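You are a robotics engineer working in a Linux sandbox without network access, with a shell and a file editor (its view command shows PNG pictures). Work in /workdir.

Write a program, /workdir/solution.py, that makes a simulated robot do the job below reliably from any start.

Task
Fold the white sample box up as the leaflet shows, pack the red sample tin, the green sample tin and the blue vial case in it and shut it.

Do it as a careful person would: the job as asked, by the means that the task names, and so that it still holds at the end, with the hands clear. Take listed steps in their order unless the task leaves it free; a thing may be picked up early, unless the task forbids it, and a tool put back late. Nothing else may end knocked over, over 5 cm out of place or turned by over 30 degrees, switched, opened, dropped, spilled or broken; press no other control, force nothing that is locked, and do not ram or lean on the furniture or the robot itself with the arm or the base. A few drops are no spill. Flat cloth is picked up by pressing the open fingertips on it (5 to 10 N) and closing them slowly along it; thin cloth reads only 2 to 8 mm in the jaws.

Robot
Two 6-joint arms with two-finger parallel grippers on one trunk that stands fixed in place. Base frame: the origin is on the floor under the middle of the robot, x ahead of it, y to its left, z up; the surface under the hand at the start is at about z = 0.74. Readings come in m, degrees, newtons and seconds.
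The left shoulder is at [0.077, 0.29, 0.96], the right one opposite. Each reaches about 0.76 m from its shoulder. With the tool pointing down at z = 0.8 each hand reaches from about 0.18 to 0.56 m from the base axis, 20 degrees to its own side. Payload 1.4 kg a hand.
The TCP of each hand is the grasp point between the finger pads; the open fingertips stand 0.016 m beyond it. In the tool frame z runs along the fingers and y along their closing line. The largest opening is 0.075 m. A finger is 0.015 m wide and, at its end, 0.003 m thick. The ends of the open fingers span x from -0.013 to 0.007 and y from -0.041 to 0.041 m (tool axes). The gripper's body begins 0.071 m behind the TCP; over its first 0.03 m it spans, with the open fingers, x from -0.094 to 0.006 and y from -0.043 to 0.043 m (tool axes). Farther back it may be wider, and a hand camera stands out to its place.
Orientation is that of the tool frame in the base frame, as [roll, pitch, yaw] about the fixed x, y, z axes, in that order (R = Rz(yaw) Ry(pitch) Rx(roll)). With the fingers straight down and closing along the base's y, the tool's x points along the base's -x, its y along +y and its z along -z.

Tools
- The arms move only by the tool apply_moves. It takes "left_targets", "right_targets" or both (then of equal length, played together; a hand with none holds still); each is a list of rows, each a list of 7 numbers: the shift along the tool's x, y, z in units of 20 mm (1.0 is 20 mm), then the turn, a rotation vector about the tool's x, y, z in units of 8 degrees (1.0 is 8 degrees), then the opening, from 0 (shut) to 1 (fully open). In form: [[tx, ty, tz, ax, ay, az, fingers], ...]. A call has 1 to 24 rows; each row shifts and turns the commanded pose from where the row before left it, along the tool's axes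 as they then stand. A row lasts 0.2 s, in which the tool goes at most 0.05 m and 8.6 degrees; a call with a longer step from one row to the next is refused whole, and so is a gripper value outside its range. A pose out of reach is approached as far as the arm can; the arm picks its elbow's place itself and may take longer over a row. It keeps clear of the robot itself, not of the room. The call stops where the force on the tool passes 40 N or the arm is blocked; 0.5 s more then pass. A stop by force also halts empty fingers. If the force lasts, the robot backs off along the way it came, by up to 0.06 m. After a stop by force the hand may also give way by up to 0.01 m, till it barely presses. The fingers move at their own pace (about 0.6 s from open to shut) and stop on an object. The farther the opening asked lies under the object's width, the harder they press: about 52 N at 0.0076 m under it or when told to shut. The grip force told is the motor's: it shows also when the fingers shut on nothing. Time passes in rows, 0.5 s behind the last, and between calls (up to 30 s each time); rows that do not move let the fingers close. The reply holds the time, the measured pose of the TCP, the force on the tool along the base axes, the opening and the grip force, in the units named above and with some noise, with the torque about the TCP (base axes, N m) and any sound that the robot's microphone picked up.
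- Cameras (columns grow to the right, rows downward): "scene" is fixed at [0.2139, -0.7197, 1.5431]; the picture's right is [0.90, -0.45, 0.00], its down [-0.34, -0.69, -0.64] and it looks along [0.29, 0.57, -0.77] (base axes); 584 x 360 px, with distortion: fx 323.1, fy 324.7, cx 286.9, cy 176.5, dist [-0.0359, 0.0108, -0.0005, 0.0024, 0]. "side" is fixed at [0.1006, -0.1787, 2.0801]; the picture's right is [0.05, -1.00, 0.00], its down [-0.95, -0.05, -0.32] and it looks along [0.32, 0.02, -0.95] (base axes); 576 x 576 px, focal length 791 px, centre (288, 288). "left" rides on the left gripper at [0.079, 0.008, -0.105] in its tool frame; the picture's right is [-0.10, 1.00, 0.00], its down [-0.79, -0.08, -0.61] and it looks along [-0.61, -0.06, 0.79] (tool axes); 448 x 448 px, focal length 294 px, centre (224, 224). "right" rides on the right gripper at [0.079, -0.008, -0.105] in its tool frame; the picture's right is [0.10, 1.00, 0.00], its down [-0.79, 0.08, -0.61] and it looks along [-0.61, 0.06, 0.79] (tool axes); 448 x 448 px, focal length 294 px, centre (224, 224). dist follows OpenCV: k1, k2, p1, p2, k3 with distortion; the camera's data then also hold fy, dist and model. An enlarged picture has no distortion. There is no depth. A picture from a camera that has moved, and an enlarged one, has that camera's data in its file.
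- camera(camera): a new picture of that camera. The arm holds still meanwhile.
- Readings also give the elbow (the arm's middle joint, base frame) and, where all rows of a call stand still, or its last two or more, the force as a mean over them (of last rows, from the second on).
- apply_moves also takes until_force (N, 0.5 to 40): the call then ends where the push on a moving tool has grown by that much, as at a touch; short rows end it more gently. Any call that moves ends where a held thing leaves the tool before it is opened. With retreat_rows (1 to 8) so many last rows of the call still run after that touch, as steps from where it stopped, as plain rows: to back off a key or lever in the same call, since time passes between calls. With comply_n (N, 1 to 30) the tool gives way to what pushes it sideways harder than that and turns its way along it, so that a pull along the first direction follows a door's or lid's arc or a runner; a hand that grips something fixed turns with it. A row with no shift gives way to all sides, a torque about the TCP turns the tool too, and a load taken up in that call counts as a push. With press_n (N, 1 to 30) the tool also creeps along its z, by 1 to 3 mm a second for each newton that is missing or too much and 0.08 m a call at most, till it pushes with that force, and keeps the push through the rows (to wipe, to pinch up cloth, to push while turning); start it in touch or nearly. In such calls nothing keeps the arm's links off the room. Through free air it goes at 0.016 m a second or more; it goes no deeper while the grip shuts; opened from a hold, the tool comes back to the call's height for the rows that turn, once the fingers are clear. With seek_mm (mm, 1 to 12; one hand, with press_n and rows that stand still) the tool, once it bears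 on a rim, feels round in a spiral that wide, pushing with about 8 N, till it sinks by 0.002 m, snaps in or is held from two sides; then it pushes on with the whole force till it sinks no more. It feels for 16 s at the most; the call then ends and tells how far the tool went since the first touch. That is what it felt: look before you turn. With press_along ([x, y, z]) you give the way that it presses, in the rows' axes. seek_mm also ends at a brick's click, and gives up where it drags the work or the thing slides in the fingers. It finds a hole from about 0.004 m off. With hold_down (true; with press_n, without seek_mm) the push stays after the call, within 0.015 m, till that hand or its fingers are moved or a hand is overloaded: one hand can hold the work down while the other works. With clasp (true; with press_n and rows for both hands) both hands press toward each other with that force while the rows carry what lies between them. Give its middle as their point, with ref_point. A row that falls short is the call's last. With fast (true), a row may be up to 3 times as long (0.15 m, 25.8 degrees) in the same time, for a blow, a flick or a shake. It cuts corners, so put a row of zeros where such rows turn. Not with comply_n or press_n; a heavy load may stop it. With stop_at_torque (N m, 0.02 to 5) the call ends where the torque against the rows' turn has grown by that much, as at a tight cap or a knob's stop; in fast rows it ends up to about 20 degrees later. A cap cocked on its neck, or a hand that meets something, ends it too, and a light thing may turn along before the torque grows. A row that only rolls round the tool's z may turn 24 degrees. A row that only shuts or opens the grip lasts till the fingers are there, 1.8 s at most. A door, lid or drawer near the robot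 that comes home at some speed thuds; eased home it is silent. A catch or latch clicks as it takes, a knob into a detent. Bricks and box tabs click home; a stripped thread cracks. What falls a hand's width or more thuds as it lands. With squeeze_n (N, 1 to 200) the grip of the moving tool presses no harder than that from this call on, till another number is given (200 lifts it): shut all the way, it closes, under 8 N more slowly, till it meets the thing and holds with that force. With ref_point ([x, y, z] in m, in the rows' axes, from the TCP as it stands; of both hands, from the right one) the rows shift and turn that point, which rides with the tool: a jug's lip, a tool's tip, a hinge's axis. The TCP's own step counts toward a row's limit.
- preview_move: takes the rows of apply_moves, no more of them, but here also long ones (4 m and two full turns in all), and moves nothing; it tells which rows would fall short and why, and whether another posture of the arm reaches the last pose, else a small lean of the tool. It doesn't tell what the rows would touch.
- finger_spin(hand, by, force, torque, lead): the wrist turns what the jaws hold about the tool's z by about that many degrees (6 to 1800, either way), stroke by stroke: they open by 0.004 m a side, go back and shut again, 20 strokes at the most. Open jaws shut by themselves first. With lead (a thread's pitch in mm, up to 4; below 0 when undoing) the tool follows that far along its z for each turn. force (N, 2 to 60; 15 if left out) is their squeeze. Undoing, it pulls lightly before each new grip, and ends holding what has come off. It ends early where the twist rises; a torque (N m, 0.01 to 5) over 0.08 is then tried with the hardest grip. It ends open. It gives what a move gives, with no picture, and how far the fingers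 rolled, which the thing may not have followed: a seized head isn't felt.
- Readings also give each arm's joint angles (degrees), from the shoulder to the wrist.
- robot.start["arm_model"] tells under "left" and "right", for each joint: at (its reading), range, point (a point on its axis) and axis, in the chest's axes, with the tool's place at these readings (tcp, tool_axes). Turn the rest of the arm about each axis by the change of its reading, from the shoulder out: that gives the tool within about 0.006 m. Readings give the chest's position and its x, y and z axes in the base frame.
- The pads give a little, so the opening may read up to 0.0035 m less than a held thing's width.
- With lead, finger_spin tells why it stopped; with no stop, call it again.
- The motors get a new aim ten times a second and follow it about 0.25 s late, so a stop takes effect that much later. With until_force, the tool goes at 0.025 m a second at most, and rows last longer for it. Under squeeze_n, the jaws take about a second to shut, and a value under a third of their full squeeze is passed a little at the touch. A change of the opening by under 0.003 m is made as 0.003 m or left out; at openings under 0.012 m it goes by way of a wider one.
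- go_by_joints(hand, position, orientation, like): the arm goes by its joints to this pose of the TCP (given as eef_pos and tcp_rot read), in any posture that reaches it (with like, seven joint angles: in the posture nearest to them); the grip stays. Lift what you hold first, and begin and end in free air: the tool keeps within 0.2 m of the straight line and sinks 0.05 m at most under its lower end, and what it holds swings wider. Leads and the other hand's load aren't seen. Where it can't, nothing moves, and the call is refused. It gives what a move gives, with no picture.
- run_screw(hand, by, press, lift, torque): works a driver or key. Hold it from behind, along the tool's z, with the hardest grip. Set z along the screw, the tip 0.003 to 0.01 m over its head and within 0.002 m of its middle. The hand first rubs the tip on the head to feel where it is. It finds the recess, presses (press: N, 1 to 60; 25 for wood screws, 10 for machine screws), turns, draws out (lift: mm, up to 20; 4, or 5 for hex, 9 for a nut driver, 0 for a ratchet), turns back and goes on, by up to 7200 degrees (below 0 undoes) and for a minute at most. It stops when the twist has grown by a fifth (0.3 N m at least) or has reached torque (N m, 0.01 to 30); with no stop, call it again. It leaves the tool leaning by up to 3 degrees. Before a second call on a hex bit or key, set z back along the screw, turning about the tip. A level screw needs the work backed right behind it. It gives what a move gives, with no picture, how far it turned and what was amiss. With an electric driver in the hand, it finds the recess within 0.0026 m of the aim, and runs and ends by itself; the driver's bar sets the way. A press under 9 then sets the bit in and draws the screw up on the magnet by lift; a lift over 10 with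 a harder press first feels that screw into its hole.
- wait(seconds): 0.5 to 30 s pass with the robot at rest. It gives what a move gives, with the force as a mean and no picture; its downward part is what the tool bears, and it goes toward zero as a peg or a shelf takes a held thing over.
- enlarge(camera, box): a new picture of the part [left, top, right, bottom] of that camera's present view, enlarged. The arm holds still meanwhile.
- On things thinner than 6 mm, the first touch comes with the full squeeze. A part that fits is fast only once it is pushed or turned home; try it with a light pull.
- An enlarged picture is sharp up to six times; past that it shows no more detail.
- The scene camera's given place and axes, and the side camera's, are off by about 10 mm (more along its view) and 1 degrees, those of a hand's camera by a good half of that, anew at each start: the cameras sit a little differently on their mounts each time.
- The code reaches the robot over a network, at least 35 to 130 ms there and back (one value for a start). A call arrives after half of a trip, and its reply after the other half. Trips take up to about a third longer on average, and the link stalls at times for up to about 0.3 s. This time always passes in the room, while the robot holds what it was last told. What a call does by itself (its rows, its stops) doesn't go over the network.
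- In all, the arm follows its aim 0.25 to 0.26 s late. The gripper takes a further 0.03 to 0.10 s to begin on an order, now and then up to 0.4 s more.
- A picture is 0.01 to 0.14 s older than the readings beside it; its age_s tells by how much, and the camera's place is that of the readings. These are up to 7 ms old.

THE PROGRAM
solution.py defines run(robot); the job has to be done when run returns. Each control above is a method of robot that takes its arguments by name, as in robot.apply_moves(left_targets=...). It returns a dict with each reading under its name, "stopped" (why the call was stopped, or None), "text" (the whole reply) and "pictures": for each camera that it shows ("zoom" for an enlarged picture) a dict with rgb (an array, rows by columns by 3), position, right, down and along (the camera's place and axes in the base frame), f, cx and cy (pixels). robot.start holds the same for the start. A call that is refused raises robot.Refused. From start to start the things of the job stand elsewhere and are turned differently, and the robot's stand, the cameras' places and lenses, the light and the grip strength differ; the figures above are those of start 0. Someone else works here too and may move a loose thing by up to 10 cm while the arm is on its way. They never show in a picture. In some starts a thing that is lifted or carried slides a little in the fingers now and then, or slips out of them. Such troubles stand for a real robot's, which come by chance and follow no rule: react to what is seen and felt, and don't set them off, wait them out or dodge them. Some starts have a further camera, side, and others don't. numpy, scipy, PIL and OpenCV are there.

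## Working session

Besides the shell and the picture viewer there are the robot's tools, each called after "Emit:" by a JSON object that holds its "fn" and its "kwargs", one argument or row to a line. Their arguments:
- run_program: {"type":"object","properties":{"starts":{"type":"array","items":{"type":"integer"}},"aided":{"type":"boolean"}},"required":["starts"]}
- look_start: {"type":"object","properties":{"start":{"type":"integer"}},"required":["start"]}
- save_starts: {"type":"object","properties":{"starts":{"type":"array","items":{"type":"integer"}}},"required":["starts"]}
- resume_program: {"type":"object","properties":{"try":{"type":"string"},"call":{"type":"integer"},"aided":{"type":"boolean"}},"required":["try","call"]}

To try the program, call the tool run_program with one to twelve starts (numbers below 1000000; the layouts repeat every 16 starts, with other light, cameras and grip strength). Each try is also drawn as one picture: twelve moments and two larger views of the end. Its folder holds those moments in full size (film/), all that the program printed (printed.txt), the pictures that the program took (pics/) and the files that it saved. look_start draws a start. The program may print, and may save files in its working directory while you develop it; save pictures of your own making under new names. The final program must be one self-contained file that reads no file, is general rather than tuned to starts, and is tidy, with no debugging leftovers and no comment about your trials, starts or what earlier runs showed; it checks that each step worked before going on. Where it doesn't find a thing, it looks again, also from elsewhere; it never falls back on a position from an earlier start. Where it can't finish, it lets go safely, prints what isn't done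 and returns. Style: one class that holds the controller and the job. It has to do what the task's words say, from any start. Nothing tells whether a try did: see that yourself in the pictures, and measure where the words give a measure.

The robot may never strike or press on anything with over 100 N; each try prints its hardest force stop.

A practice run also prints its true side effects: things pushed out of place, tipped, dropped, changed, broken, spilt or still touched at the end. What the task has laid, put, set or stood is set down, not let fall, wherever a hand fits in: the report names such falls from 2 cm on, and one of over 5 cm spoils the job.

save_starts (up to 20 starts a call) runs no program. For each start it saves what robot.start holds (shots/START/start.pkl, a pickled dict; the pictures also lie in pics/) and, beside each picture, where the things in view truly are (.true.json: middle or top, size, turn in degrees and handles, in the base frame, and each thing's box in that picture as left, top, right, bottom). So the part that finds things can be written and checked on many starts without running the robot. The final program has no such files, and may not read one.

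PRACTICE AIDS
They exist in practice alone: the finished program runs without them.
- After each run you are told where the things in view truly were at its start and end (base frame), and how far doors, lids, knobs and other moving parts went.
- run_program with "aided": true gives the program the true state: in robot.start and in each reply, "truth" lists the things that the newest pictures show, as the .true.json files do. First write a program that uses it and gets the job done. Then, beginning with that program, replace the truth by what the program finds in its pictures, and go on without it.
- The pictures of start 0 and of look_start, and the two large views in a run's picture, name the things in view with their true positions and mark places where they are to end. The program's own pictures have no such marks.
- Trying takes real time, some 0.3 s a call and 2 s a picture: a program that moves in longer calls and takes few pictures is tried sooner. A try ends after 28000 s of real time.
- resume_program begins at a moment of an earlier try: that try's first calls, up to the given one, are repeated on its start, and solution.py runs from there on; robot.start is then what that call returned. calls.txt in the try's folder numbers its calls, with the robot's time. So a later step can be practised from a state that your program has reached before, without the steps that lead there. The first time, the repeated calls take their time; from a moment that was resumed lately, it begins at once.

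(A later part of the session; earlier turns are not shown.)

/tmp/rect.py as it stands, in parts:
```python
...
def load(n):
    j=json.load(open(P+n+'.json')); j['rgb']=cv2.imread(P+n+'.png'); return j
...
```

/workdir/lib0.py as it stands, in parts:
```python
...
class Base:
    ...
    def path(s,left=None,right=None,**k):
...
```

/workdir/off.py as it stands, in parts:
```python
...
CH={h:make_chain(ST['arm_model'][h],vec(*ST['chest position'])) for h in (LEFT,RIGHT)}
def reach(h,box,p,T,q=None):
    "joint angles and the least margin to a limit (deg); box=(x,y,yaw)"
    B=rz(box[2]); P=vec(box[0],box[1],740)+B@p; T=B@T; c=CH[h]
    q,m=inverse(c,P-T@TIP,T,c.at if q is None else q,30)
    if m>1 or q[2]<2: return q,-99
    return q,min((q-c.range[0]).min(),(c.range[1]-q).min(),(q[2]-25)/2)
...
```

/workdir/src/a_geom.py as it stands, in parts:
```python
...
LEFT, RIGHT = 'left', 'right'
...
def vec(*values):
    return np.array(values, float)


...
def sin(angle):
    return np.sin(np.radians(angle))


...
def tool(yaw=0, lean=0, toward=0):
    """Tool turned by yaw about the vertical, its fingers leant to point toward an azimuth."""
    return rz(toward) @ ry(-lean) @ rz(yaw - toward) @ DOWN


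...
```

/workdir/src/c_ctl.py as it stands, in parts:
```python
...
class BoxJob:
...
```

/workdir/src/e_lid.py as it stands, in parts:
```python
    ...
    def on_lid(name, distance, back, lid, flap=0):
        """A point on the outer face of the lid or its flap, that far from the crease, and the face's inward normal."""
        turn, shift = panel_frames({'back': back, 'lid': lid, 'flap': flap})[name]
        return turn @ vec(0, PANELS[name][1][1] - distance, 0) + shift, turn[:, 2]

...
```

```bash
cd /workdir; cat > /tmp/s.py <<'E'
exec(open('/workdir/off.py').read())
def st(angle,gap,lean,tw,yaw=0):
    place,inward=BoxJob.on_lid('lid',130,min(angle,90),max(angle-90,0))
    return place-(3+gap+20*sin(max(53-angle,0)))*inward, tool(yaw,lean,tw)
for box in ((416,-17,4),(404,-8,0),(390,-8,0),(404,-25,-4)):
    for lean,tw in ((50,90),(50,80),(50,70)):
        p,T=st(15,12,lean,tw); o=[]
        for P in (vec(p[0],p[1]-60,145),p+(0,-60,30),p,st(60,0,lean,tw)[0],st(90,0,lean,tw)[0],st(120,0,lean,tw)[0]):
            q,m=reach(RIGHT,box,P,T); c=CH[RIGHT]; o.append((round(m),int(np.minimum(q-c.range[0],c.range[1]-q).argmin())))
        print(box,lean,tw,o)
print(p)
E
python3 /tmp/s.py; cat > /tmp/s2.py <<'E'
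exec(open('/workdir/off.py').read())
st=pickle.load(open('shots/9/start.pkl','rb')) if os.path.exists('shots/9/start.pkl') else None
print(len(glob.glob('shots/*')), len(glob.glob('runs/*/pics/*left.png')))
E
python3 /tmp/s2.py
```

```text
(416, -17, 4) 50 90 [(-10, 3), (5, 3), (22, 3), (20, 3), (30, 3), (31, 4)]
(416, -17, 4) 50 80 [(4, 3), (19, 3), (31, 3), (34, 3), (36, 4), (37, 4)]
(416, -17, 4) 50 70 [(19, 3), (31, 3), (38, 4), (39, 4), (41, 4), (42, 4)]
(404, -8, 0) 50 90 [(3, 3), (18, 3), (32, 3), (31, 3), (35, 4), (36, 4)]
(404, -8, 0) 50 80 [(15, 3), (31, 3), (38, 4), (38, 4), (41, 4), (41, 4)]
(404, -8, 0) 50 70 [(28, 3), (38, 4), (38, 4), (41, 4), (46, 4), (45, 4)]
(390, -8, 0) 50 90 [(4, 3), (20, 3), (35, 3), (32, 3), (38, 4), (38, 4)]
(390, -8, 0) 50 80 [(15, 3), (32, 3), (39, 4), (38, 4), (42, 4), (43, 4)]
(390, -8, 0) 50 70 [(28, 3), (39, 4), (38, 4), (41, 4), (47, 4), (47, 4)]
(404, -25, -4) 50 90 [(6, 3), (22, 3), (36, 3), (34, 3), (39, 4), (39, 4)]
(404, -25, -4) 50 80 [(17, 3), (34, 3), (38, 4), (39, 4), (43, 4), (44, 4)]
(404, -25, -4) 50 70 [(29, 3), (38, 4), (38, 4), (41, 4), (48, 4), (47, 4)]
[   0. -262.   20.]
32 452
```

```bash
cd /workdir && ls && wc -l src/*.py && cat mk.sh
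```

```text
cal.pkl
dev.py
dry.py
ed.py
exp
kin.py
last.sh
layouts.npy
lg.sh
lib0.py
lib1.py
mk.sh
mont.py
off.py
old
pics
runs
shots
solution.py
src
start0
v
vis.py
  222 src/a_geom.py
  241 src/b_vision.py
  355 src/c_ctl.py
  272 src/d_fold.py
  135 src/e_lid.py
  213 src/f_items.py
  126 src/g_job.py
   98 src/x_dbg.py
 1662 total
#!/bin/bash
# mk.sh exp.py [mark.pkl] : library + debug layer + experiment (+ saved state for resume_program) -> solution.py
cd /workdir; cat src/[a-h]_*.py src/x_dbg.py $1 > solution.py
[ -n "$2" ] && python3 -c "
import base64,zlib,pickle;b=open('$2','rb').read();print('SAVED=%r'%base64.b64encode(zlib.compress(b)));import sys;print('resume at call',pickle.loads(b)['n'],file=sys.stderr)" >> solution.py
python3 -c "import ast;ast.parse(open('/workdir/solution.py').read())"
```

```bash
cd /workdir && cat src/a_geom.py src/c_ctl.py
```

```text
"""Folds the sample box, packs the two tins and the vial case in it and shuts it.

All work is planned in the box's frame, in millimetres and degrees: X across the box (away from
the robot), Y toward the front wall, Z up from the table. The arms' readings are several degrees
off, so each hand is calibrated on the way by fitting a model of the box to its camera's pictures.
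"""
from contextlib import suppress
from functools import partial
from itertools import product
from types import SimpleNamespace as Record

import cv2
import numpy as np
from scipy.ndimage import map_coordinates
from scipy.optimize import least_squares
from scipy.spatial.transform import Rotation

LEFT, RIGHT = 'left', 'right'
OTHER = {LEFT: RIGHT, RIGHT: LEFT}


def vec(*values):
    return np.array(values, float)


def rot(vector):
    """Matrix of a rotation vector in degrees."""
    return cv2.Rodrigues(np.radians(np.array(vector, float)))[0]


def rotvec(matrix):
    """Rotation vector of a matrix, in degrees."""
    return np.degrees(Rotation.from_matrix(matrix).as_rotvec())


def rx(angle):
    return rot((angle, 0, 0))


def ry(angle):
    return rot((0, angle, 0))


def rz(angle):
    return rot((0, 0, angle))


def sin(angle):
    return np.sin(np.radians(angle))


def cos(angle):
    return np.cos(np.radians(angle))


def norm(vector):
    return float(np.linalg.norm(vector))


# ---------------------------------------------------------------- the arms

JOINTS = [0, 1, 3, 4, 5, 6]                     # the third of the seven readings is no joint
USUAL_TORQUES = vec(0, 10.5, 4.8, .3, 0, 0)     # of the arm's weight, N m
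DEAD_BAND = vec(.33, 1.3, .75, .62, .65, .65)   # lag of each joint by friction, degrees
LOADED_BAND = vec(0, .1, 0, 0, 0, 0)            # and what each further N m adds to it
STIFFNESS = np.radians(vec(80, 80, 80, 10, 10, 10))  # of each joint's servo, N m a degree
TIP = vec(0, 0, 16)                             # the fingers' end, from the TCP
FULL_OPENING = 75.
DOWN = np.diag([-1., 1, -1])
UP = vec(0, 0, 1)


def tool(yaw=0, lean=0, toward=0):
    """Tool turned by yaw about the vertical, its fingers leant to point toward an azimuth."""
    return rz(toward) @ ry(-lean) @ rz(yaw - toward) @ DOWN


def push(x=0, y=0, z=0, at=(0, 0, 0)):
    """The load (N and N m) of a force that the hand exerts at an offset from the fingers' end."""
    return np.r_[x, y, z, np.cross(at, (x, y, z)) / 1000]


def landing(place, load):
    """Stations that bring the fingers down gently on a place and then build up a load."""
    return [place + 8 * UP, place + 3 * UP, place, *((None, None, None, load * part) for part in (.06, .12, .2, 1))]


def make_chain(model, chest):
    axes = np.array(model['axis'])[JOINTS]
    return Record(at=np.array(model['at'])[JOINTS], range=np.array(model['range'])[JOINTS].T,
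                  points=(np.array(model['point'])[JOINTS] + chest) * 1000,
                  axes=axes / np.linalg.norm(axes, axis=1)[:, None],
                  tcp=(np.array(model['tcp']) + chest) * 1000,
                  turn=Rotation.from_matrix(np.array(model['tool_axes']).T).as_matrix())


def forward(chain, q):
    """TCP, tool axes, Jacobian (mm and degrees per degree) and the joints' places."""
    turn, shift, points, axes = np.eye(3), np.zeros(3), np.zeros((6, 3)), np.zeros((6, 3))
    for i, angle in enumerate(q - chain.at):
        points[i], axes[i] = turn @ chain.points[i] + shift, turn @ chain.axes[i]
        turn = turn @ rot(chain.axes[i] * angle)
        shift = points[i] - turn @ chain.points[i]
    tcp = turn @ chain.tcp + shift
    return tcp, turn @ chain.turn, np.vstack([np.radians(np.cross(axes, tcp - points)).T, axes.T]), points


def inverse(chain, tcp, turn, q, slack=0):
    """Joint angles near q for a pose, and by how many millimetres they miss it."""
    weight = vec(1, 1, 1, 3, 3, 3)
    for _ in range(40):
        place, axes, jacobian, _ = forward(chain, q)
        error = np.r_[tcp - place, rotvec(turn @ axes.T)] * weight
        if np.abs(error).max() < .01:
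            break
        jacobian = jacobian * weight[:, None]
        step = np.linalg.solve(jacobian.T @ jacobian + .02 * np.eye(6), jacobian.T @ error)
        q = np.clip(q + step * min(1, 10 / np.abs(step).max()), chain.range[0] - slack, chain.range[1] + slack)
    return q, norm(error)


def gravity_torques(chain, q):
    """Rough weight torque on each joint (N m); the joints' flex and play follow it."""
    tcp, turn, jacobian, points = forward(chain, q)
    masses = [(1, 1.3, points[1:3].mean(0)), (2, 1., points[2:4].mean(0)), (3, .45, points[3:5].mean(0)),
              (4, .4, points[5]), (5, .6, tcp + turn @ vec(-40, 0, -90))]
    return np.array([sum(np.cross(place - points[j], vec(0, 0, -.00981 * mass)) @ jacobian[3:, j]
                         for link, mass, place in masses if link >= j) for j in range(6)])


# ---------------------------------------------------------------- the box

CARD = 3.


def set_angle(peak):
    """The angle that a crease keeps after it was held at peak for some seconds."""
    return max(.62 * peak - 6, min(peak, 6))


def mirrored(half):
    return half + [(-x, y) for x, y in half[::-1]]


def make_panels():
    """Each panel of the flat blank: parent, hinge point, hinge axis, outline, the outline's creases."""
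    panels = {
        'base': (None, (0, 0), (1, 0), mirrored([(86.5, -81.6), (86.5, 81.6)]), (0, 1, 2, 3)),
        'front': ('base', (0, 81.6), (1, 0), mirrored([(86.4, 81.6), (87.9, 86.5), (87.9, 130.6)]), (0, 2, 4, 5)),
        'top': ('front', (0, 130.6), (1, 0), mirrored([(83.5, 130.6), (83.5, 137.5)]), (1, 3)),
        'inner': ('top', (0, 137.5), (1, 0), mirrored([(83.5, 137.5), (80.6, 183.9), (65.1, 183.9), (63.1, 186.9),
                                                       (32.2, 186.9), (30, 183.9)]), (2, 4, 6, 8, 11)),
        'back': ('base', (0, -81.6), (-1, 0), mirrored([(86.3, -130.6), (86.3, -81.6)]), (1, 3)),
        'lid': ('back', (0, -130.6), (-1, 0), mirrored([(82.3, -283.2), (82.3, -130.6)]), (0, 1, 2, 3)),
        'flap': ('lid', (0, -283.2), (-1, 0), mirrored([(65, -323.3), (76.9, -283.2)]), (1,))}
    pairs = {
        'side': ('base', (86.5, 0), (0, -1), [(86.5, -78.2), (135.8, -78.2), (135.8, 78.2), (86.5, 78.2)], (0, 2, 3)),
        'front ear': ('side', (0, 78.2), (1, 0),
                      [(90, 78.2), (133.7, 78.2), (133.7, 117.8), (123.5, 137.8), (90, 137.8)], (0,)),
        'back ear': ('side', (0, -78.2), (-1, 0),
                     [(90, -78.2), (90, -134.3), (123.4, -134.3), (133.7, -114.5), (133.7, -78.2)], (4,)),
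        'wing': ('lid', (82.3, 0), (0, -1), [(82.3, -137.4), (82.3, -276.4), (122.9, -260.2), (122.9, -182),
                                             (114.7, -165.4), (106.6, -152.9), (97.3, -143.2), (89.6, -138.4)], (0,))}
    for name, (parent, hinge, axis, outline, creases) in pairs.items():
        for sign, which in ((1, 'far '), (-1, 'near ')):
            panels[which + name] = (which + parent if parent == 'side' else parent, (sign * hinge[0], hinge[1]),
                                    (axis[0], sign * axis[1]), [(sign * x, y) for x, y in outline], creases)
    return panels


PANELS = make_panels()
NAMES = list(PANELS)
SLOTS = [[(s * 29.6, 72.5), (s * 65.8, 72.5), (s * 65.8, 77), (s * 29.6, 77)] for s in (1, -1)]
HULLS = {name: cv2.convexHull(np.array(panel[3], np.float32))[:, 0].astype(float) for name, panel in PANELS.items()}


# The panels that are lifted from the table: where on the crease, which way they lie from it, and how far.
CREASES = {'far side': ((86.5, -45), 0, 49.3), 'near side': ((-86.5, -35), 180, 49.3), 'inner': ((-5, 137.5), 90, 46.4),
           'far wing': ((82.3, -222), 0, 40.6), 'near wing': ((-82.3, -222), 180, 40.6), 'flap': ((0, -283.2), -90, 40.1)}


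def panel_frames(folds):
    """For each panel the turn and shift that take its flat coordinates to the box's."""
    frames = {'base': (np.eye(3), np.zeros(3))}
    for name in NAMES[1:]:
        parent, hinge, axis = PANELS[name][:3]
        turn, shift = frames[parent]
        hinge, fold = vec(*hinge, CARD / 2), rot(vec(*axis, 0) * folds.get(name, 0))
        frames[name] = turn @ fold, shift + turn @ (hinge - fold @ hinge)
    return frames


def winding(outline):
    edges = np.roll(outline, -1, 0) - outline
    return edges, np.sign(np.sum(outline[:, 0] * edges[:, 1] - outline[:, 1] * edges[:, 0]))


def make_samples(gap=4.):
    """Points on the edges: panel, x, y, tangent, normal into the card, and the panel whose fold makes it an edge."""
    corners = {('top', 1): 'inner', ('top', 3): 'top', ('lid', 0): 'far wing', ('lid', 2): 'near wing', ('lid', 3): 'flap'}
    samples = []
    for k, name in enumerate(NAMES):
        loops = [(*PANELS[name][3:], 1)] + [(slot, (), -1) for slot in SLOTS if name == 'base']
        for outline, creases, sense in loops:
            outline = np.array(outline, float)
            edges, sign = winding(outline)
            for i, edge in enumerate(edges):
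                count, along, fold = max(1, round(norm(edge) / gap)), edge / norm(edge), corners.get((name, i))
                inward = along[::-1] * (-1, 1) * sign * sense
                first = outline[i] - inward * CARD / 2 * bool(fold)
                samples += [(k, *(first + edge * (j + .5) / count), *along, *inward, NAMES.index(fold or 'base'))
                            for j in range(count) if fold or i not in creases]
    return np.array(samples)


SAMPLES = make_samples()


def inside(hull, points):
    edges, sign = winding(hull)
    offsets = points[:, None] - hull
    return (sign * (edges[:, 0] * offsets[..., 1] - edges[:, 1] * offsets[..., 0]) > 0).all(1)


# ---------------------------------------------------------------- the controller and the job

# Each arm's error in the joints, true less read, as five terms a joint: zero offset, flex, drag by friction,
# play, and a rest that fades with the posture. The estimate holds the box's x, y, z and yaw before them.
ERROR_MEAN = np.r_[np.zeros(12), np.full(6, -.12), np.zeros(12)]
ERROR_SPREAD = np.r_[1.5, 2.5, 3, 3, 2.5, 2, .01, .08, .2, .8, .7, .1, np.full(6, .07),
                     .01, .01, .01, .3, .5, .7, .2, .15, .2, .3, .35, .3]
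SEARCH = [vec(x, y) for x in range(-100, 101, 25) for y in range(-100, 101, 25) if np.hypot(x, y) < 115]
MOST_STRAIN = 85.   # a command much farther from the hand than this counts as a blocked arm

PARKED = {LEFT: vec(310, 300, 900), RIGHT: vec(330, -330, 900)}
BEHIND_LID = vec(0, -280, 100)
SHOULDER = vec(77, 290)     # the left one, from above
# From where the left camera seeks the items (base frame), and the row in which they wait while the box is folded.
VANTAGES = [vec(300, 130, 960), vec(385, 30, 930), vec(400, 240, 950), vec(250, 260, 950), vec(320, -60, 915)]
WAITING_ROW = 250
FREE_DEPTH = 592    # the leaflet stands beyond this x
# The room that the flat blank and the fingers at its edges take up.
ROOM = np.array(mirrored([(90, -345), (180, -260), (180, 0), (150, 20), (150, 150), (100, 205)]), np.float32)
# Where the left hand holds the card down, how it is turned, and its force.
ON_BASE, ON_LID = ((0, 60), tool(0, 30, -70), 17), ((0, -150), tool(0, 32, -75), 23)
# How each lifted panel is swept: at which spot of its crease, with what turn of the tool, how far the fingers' end
# stays from the card, the lean that the tool adds, the fold to reach, the force added for the ears, the fold to keep.
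SWEEPS = {name: Record(spot=spot, turn=turn, offset=offset, lean=lean, peak=peak, extra=extra, least=least, holder=holder)
          for name, spot, turn, offset, lean, peak, extra, least, holder in (
              ('near side', (-86.5, -35), tool(80, 3, 0), 4, 0, 154, 9, 85, ON_BASE),
              ('far side', (86.5, -45), tool(0, 18, 50), 8, 20, 160, 9, 85, ON_BASE),
              ('near wing', (-82.3, -215), tool(80, 20, 45), 2.5, 0, 161, 0, 93, ON_LID),
              ('far wing', (82.3, -205), tool(0, 18, 50), 8, 20, 160, 0, 93, ON_LID),
              ('flap', (0, -283.2), tool(0, 10, 90), 3, 0, 116, 0, 58, ON_LID))}


class Unfinished(Exception):
    """The job can't go on."""


class Mishap(Exception):
    """A step went wrong; it may be tried again."""


class BoxJob:
    def __init__(self, robot):
        self.robot, self.state, self.cameras = robot, robot.start, list(robot.start['pictures'])
        self.mean = np.r_[0, 0, TABLE, 0, ERROR_MEAN, ERROR_MEAN]
        self.cov = np.diag(np.r_[15, 15, 3, 2, ERROR_SPREAD, ERROR_SPREAD] ** 2)
        self.folds = {name: 0. for name in NAMES[1:]}
        self.arms, self.items, self.edge, self.berth, self.held = {}, {}, None, None, None
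        for k, hand in enumerate((LEFT, RIGHT)):
            chain = make_chain(robot.start['arm_model'][hand], vec(*robot.start['chest position']))
            self.arms[hand] = Record(chain=chain, terms=slice(4 + 30 * k, 34 + 30 * k), drag=np.zeros(6),
                                     seen_at=chain.at, mount=None, eye=None, opening=FULL_OPENING, holds=None)
            self.find_mount(hand, make_view(robot.start['pictures'][hand]))
            self.resync(hand)

    # ------------------------------------------------------------ readings

    def call(self, control, **arguments):
        reply = getattr(self.robot, control)(**arguments)
        if 'left_eef_pos' in reply:
            self.state = reply
        return reply

    def read_pose(self, hand):
        return (vec(*self.state[hand + '_eef_pos']) * 1000,
                Rotation.from_euler('xyz', self.state[hand + '_tcp_rot'], degrees=True).as_matrix())

    def width(self, hand):
        return self.state[hand + '_width'] * 1000

    def grip(self, hand):
        return self.state[hand + '_grip_force']

    def read_joints(self, hand):
        return inverse(self.arms[hand].chain, *self.read_pose(hand), vec(*self.state[hand + '_joint angles'])[JOINTS], 5)[0]

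    def error_terms(self, arm, q):
        """The matrix that takes an arm's part of the estimate to its joints' errors at the angles q."""
        torques = gravity_torques(arm.chain, q)
        terms = np.ones(6), torques - USUAL_TORQUES, arm.drag, np.tanh(torques / .05), np.full(6, self.likeness(arm, q))
        return np.hstack([np.diag(term) for term in terms])

    @staticmethod
    def likeness(arm, q):
        return np.exp(-norm((q - arm.seen_at) * (1, 1, 1, 1, 1, .4)) / 60)

    def box_frame(self, mean=None):
        mean = self.mean if mean is None else mean
        return mean[:3], rz(mean[3])

    def to_box(self, place, turn):
        origin, axes = self.box_frame()
        return (place - origin) @ axes, axes.T @ turn

    def to_base(self, place, turn):
        origin, axes = self.box_frame()
        return origin + axes @ place, axes @ turn

    def true_pose(self, hand, q=None):
        """Where the fingers' end is taken to be, in the base frame."""
        arm = self.arms[hand]
        q = self.read_joints(hand) if q is None else q
        tcp, turn = forward(arm.chain, q + self.error_terms(arm, q) @ self.mean[arm.terms])[:2]
        return tcp + turn @ TIP, turn

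    def tip(self, hand):
        """Where the fingers' end is taken to be, in the box's frame."""
        return self.to_box(*self.true_pose(hand))

    def lag(self, hand):
        """From where the fingers' end is to where it was sent."""
        return self.aim(hand)[0] - self.tip(hand)[0]

    # ------------------------------------------------------------ motion

    def resync(self, hand):
        """Takes the measured pose as the commanded one, as the robot does after a stop."""
        arm = self.arms[hand]
        arm.command, arm.q = self.read_pose(hand), self.read_joints(hand)
        arm.drag, arm.strain, arm.trim, arm.load = np.zeros(6), np.zeros(6), np.zeros(6), push()

    def take_over(self, hand):
        """Sets the robot's commanded pose to a known one: that which the hand has now, in free air."""
        self.resync(hand)
        self.call('go_by_joints', hand=hand, position=self.state[hand + '_eef_pos'],
                  orientation=self.state[hand + '_tcp_rot'], like=self.state[hand + '_joint angles'])

    def aim(self, hand):
        """The pose that the hand was last sent to, in the box's frame, its opening and its load."""
        arm = self.arms[hand]
        return (*self.to_box(*self.true_pose(hand, arm.q)), arm.opening, arm.load)

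    def command_for(self, arm, place, turn, load):
        """The pose to command so that the fingers' end truly comes to a pose in the box's frame and exerts a load."""
        place, turn = self.to_base(place, turn)
        error = self.error_terms(arm, arm.q) @ self.mean[arm.terms]
        q, miss = inverse(arm.chain, place - turn @ TIP, turn, arm.q + error, 16)
        excess = q - np.clip(q, arm.chain.range[0] + error + 1, arm.chain.range[1] + error - 1)
        if miss > 3 or np.abs(excess).max() > 8:
            raise Mishap('a pose is out of reach')
        for _ in range(3 * excess.any()):   # at a joint's limit the tool's turn gives way, not its place
            tcp, turn, jacobian, _ = forward(arm.chain, q - excess)
            q[:3] += np.linalg.lstsq(jacobian[:3, :3], place - turn @ TIP - tcp, rcond=.05)[0]
        q = q - excess
        force, torque = load.reshape(2, 3) @ self.box_frame()[1].T
        jacobian = forward(arm.chain, q)[2]
        strain = (np.degrees(jacobian[:3]).T @ force / 1000
                  + jacobian[3:].T @ (torque + np.cross(turn @ TIP, force) / 1000)) / STIFFNESS
        strain *= MOST_STRAIN / max(norm(jacobian[:3] @ strain), MOST_STRAIN)
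        q = q - self.error_terms(arm, q - error) @ self.mean[arm.terms]
        change = q - arm.q + .1 * (strain - arm.strain)
        arm.load, arm.strain = load, strain
        arm.drag, arm.q = np.clip(arm.drag + np.sign(change) * np.maximum(np.abs(change) - .02, 0) / .08, -1, 1), q
        friction = DEAD_BAND + LOADED_BAND * (np.abs(gravity_torques(arm.chain, q)) - USUAL_TORQUES)
        return forward(arm.chain, np.clip(q + strain + friction * arm.drag + arm.trim, *arm.chain.range))[:2]

    def leeway(self, hand, *stations):
        """By how many degrees the joints stay within their ranges at the worst of these stations."""
        arm, least = self.arms[hand], np.inf
        for station in stations:
            place, turn = self.to_base(*station[:2])
            q, miss = inverse(arm.chain, place - turn @ TIP, turn, arm.chain.at, 30)
            q = q - self.error_terms(arm, q) @ self.mean[arm.terms]
            least = min(least, (q - arm.chain.range[0]).min(), (arm.chain.range[1] - q).min(), q[2] / 2 - 14, 40 - 40 * miss)
        return least

    def move(self, paths, step=25, swing=6, rest=0, mend=None, **options):
        """Takes each hand through its stations (place, turn, opening, load; None keeps one); both pass theirs together.

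        With mend, that share of the joints' present lag is added to the commands; without it, such additions fade.
        """
        before = {hand: Record(**vars(arm)) for hand, arm in self.arms.items()}
        for hand in paths:
            arm = self.arms[hand]
            arm.trim = arm.trim + (mend or 0) * np.clip(arm.q - self.read_joints(hand), -5, 5)
        try:
            rows = self.plan(paths, step, swing, rest, .6 if mend is None else 1)
        except Mishap:
            for hand, arm in before.items():
                vars(self.arms[hand]).update(vars(arm))
            raise
        heard = ''
        for first in range(0, len(next(iter(rows.values()))), 24):
            reply = self.call('apply_moves', **{hand + '_targets': rows[hand][first:first + 24] for hand in rows}, **options)
            trouble = reply['stopped'] or next((f'{key}: {reply[key]}' for key in reply if 'out of reach' in key), None)
            if trouble:
                for hand in rows:
                    self.resync(hand)
                raise Mishap(f'a move was cut short ({trouble})')
            heard += reply['text']
        return heard

    def plan(self, paths, step, swing, rest, fading):
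        last = {hand: self.aim(hand) for hand in paths}
        rows = {hand: [] for hand in paths}
        for k in range(max(map(len, paths.values()))):
            legs = {}
            for hand, path in paths.items():
                station = path[k] if k < len(path) else ()
                station = (*(station if isinstance(station, tuple) else (station,)), None, None, None, None)
                goal = [old if new is None else new for old, new in zip(last[hand], station)]
                legs[hand], last[hand] = (last[hand], goal, rotvec(last[hand][1].T @ goal[1])), goal
            count = max(int(max(.1, norm(goal[0] - start[0]) / step, norm(turn) / swing, norm(goal[3][:3] - start[3][:3]) / 5) - .02) + 1
                        for start, goal, turn in legs.values())
            for part in np.arange(1, count + 1) / count:
                for hand in paths:
                    self.arms[hand].trim = self.arms[hand].trim * fading
                poses = {hand: self.command_for(self.arms[hand], start[0] + (goal[0] - start[0]) * part,
                                                start[1] @ rot(turn * part), start[3] + (goal[3] - start[3]) * part)
                         for hand, (start, goal, turn) in legs.items()}
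                self.add_rows(rows, poses, {hand: last[hand][2] for hand in paths})
        for _ in range(rest):
            self.add_rows(rows, {hand: self.arms[hand].command for hand in paths}, {hand: last[hand][2] for hand in paths})
        return rows

    def add_rows(self, rows, poses, openings):
        """Appends to each hand's rows as many as the longest way to these commanded poses needs."""
        ways = {hand: (place - self.arms[hand].command[0], rotvec(self.arms[hand].command[1].T @ turn))
                for hand, (place, turn) in poses.items()}
        count = max(int(max(norm(shift) / 49, norm(turn) / 8.5)) + 1 for shift, turn in ways.values())
        for hand, (shift, turn) in ways.items():
            arm = self.arms[hand]
            for k in range(count):
                axes = arm.command[1] @ rot(turn * k / count)
                rows[hand].append([*(shift @ axes / count / 20).tolist(), *(turn / count / 8).tolist(),
                                   float(np.clip(openings[hand] / FULL_OPENING, 0, 1))])
            arm.command, arm.opening = poses[hand], openings[hand]

    def clench(self, hand, opening, squeeze=200):
        """Moves the fingers alone and waits till they are there."""
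        self.arms[hand].opening = opening
        self.call('apply_moves', **{hand + '_targets': [[0.] * 6 + [opening / FULL_OPENING]]}, squeeze_n=squeeze)

    def travel(self, goals, height=85, rest=1):
        """Takes hands to (place, turn, opening) by way of a height at which they pass over the box."""
        paths = {}
        for hand, (place, turn, opening) in goals.items():
            start = self.aim(hand)[0]
            paths[hand] = [(vec(*start[:2], max(start[2], height)), None, None, push()),
                           (vec(*place[:2], max(place[2] + 15, height)), turn, opening), vec(*place) + 15 * UP,
                           vec(*place) + 6 * UP, vec(*place)]
        self.move(paths, step=35, swing=8.3, rest=rest)

    # ------------------------------------------------------------ calibration

    def loosen_box(self, shift, turn):
        """Tells the estimate that the box may have moved by about so much."""
        self.cov[:4, :4] += np.diag(vec(shift, shift, 0, turn) ** 2)

    def find_mount(self, hand, view):
        """Notes where the hand's camera is said to sit and, once both open fingertips show, where it truly sits."""
        arm = self.arms[hand]
        if arm.mount is None:
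            tcp, turn = self.read_pose(hand)
            arm.mount = Record(eye=(view.eye - tcp) @ turn, turn=turn.T @ view.turn)
        if arm.eye is None and self.state[hand + '_width'] > .07:
            arm.eye = find_eye(view, arm.mount, self.state[hand + '_width'] * 1000)

    def snap(self, hand):
        """A picture of a hand's camera, and the joint angles that the readings gave for it."""
        arm = self.arms[hand]
        view = make_view(self.call('camera', camera=hand)['pictures'][hand])
        self.find_mount(hand, view)
        if arm.eye is None:
            raise Mishap('the camera does not make out its fingertips')
        turn = view.turn @ arm.mount.turn.T
        return view, inverse(arm.chain, view.eye - turn @ arm.mount.eye, turn, self.read_joints(hand), 5)[0]

    def camera_pose(self, hand, q):
        """The axes and the eye of a hand's camera in the base frame."""
        arm = self.arms[hand]
        place, turn = self.true_pose(hand, q)
        return turn @ arm.mount.turn, place + turn @ (arm.eye - TIP)

    def look(self, hand, loose=None, guesses=({},)):
        """Fits the box to a hand's picture, and so mends the estimate and the loose folds (name: spread).

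        The fit sets out from each of the guesses, which are folds that differ from those believed.
        Where it explains the picture badly, the box is sought all round in case it has been moved.
        """
        arm, loose = self.arms[hand], loose or {}
        view, q = self.snap(hand)
        if self.folds['front'] > 60:    # the inside of the box is now as dark as the grippers
            view.dark &= own_shape(view, arm.eye, arm.mount.turn, self.width(hand))
        rest, kept = np.arange(arm.terms.stop - 6, arm.terms.stop), self.likeness(arm, q) * .9
        self.mean[rest] *= kept
        self.cov[rest] *= kept
        self.cov[:, rest] *= kept
        self.cov[rest, rest] += (1 - kept ** 2) * ERROR_SPREAD[-6:] ** 2
        arm.seen_at = q
        fit = self.fit_box(arm, view, q, self.cov, loose, guesses)
        if len(fit.fitting) < max(25, 1.5 * len(fit.missing)):
            wide = self.cov + np.diag(np.r_[60, 60, 0, 10, np.zeros(60)] ** 2)
            wide = self.fit_box(arm, view, q, wide, loose, guesses[:1], SEARCH)
            fit = wide if wide.score > max(fit.score, 20) + 30 else fit
        fit.view, fit.q, fit.good = view, q, len(fit.fitting) > max(25, .6 * len(fit.missing))
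        if fit.good:
            self.folds, self.mean, self.cov = fit.folds, fit.mean, fit.new_cov
        return fit

    def fit_box(self, arm, view, q, cov, loose, guesses, shifts=None):
        """The best fit from these guesses and shifts of the box, with the estimate that follows from it."""
        terms = self.error_terms(arm, q)
        tcp, turn, jacobian, _ = forward(arm.chain, q + terms @ self.mean[arm.terms])
        # How the tool's pose about its TCP, as seen from the box, changes with the estimate.
        effect = np.zeros((6, len(self.mean)))
        effect[:, arm.terms], effect[:3, :3] = jacobian @ terms, -np.eye(3)
        effect[:, 3] = -np.r_[np.radians(np.cross(UP, tcp - self.mean[:3])), UP]
        spread = effect @ cov @ effect.T + np.diag(vec(.3, .3, .3, .1, .1, .1) ** 2)
        root = np.linalg.cholesky(spread)

        def model(folds, x):
            change = root @ x[:6]
            axes = rot(change[3:]) @ turn
            eye, camera = self.to_box(tcp + change[:3] + axes @ arm.eye, axes @ arm.mount.turn)
            return {**folds, **{name: folds[name] + loose[name] * v for name, v in zip(loose, x[6:])}}, camera, eye

        if shifts is None:
            doubt = (2.5 * np.sqrt(np.trace(spread[:3, :3])) + 5 * np.sqrt(np.trace(spread[3:, 3:]))
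                     + 2 * max(loose.values(), default=0))
            reaches = [reach for reach in (70, 50, 30, 20, 14, 8) if reach < doubt + 10]
            starts = [(reaches[k:], np.zeros(6)) for k in range(min(3, len(reaches)))]
        else:
            starts = [((40, 28, 18, 10), np.linalg.solve(root, effect[:, :2] @ shift)) for shift in shifts]
        fit, best = None, -np.inf
        for guess in guesses:
            for reaches, x in starts:
                trial = fit_edges(view, partial(model, {**self.folds, **guess}), (*reaches, 5, 3, 3), np.r_[x, np.zeros(len(loose))])
                merit = trial.score - 3 * (guess is not guesses[0]) - .5 * sum(support(trial, name)[1] for name in guess)
                if merit > best:
                    fit, best = trial, merit
        gain = cov @ effect.T @ np.linalg.inv(root).T
        fit.mean, fit.new_cov = self.mean + gain @ fit.x[:6], cov - gain @ (np.eye(6) - fit.cov[:6, :6]) @ gain.T
        return fit

    def approach(self, hand, place, turn, opening, loose=None, guesses=({},), height=85):
        """Takes a hand to a place above the box and looks, till it is there by what it sees."""
        for _ in range(3):
            self.travel({hand: (place, turn, opening)}, height)
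            fit = self.look(hand, loose, guesses)
            if not fit.good:
                raise Mishap('the box is not where it was')
            if norm(self.tip(hand)[0] - place) < 18:
                return fit
            height = place[2]
        raise Mishap('the hand does not get to its place')

    def gauge(self, hand, name, others=(), **loose):
        """Measures a fold, which is as believed or near one of the other angles."""
        believed = self.folds[name]
        fit = self.look(hand, {name: 5, **loose}, [{name: fold} for fold in (believed, *others) if not 0 < abs(fold - believed) < 8])
        if not fit.good:
            raise Mishap('the box is not where it was')
        return self.folds[name]
```

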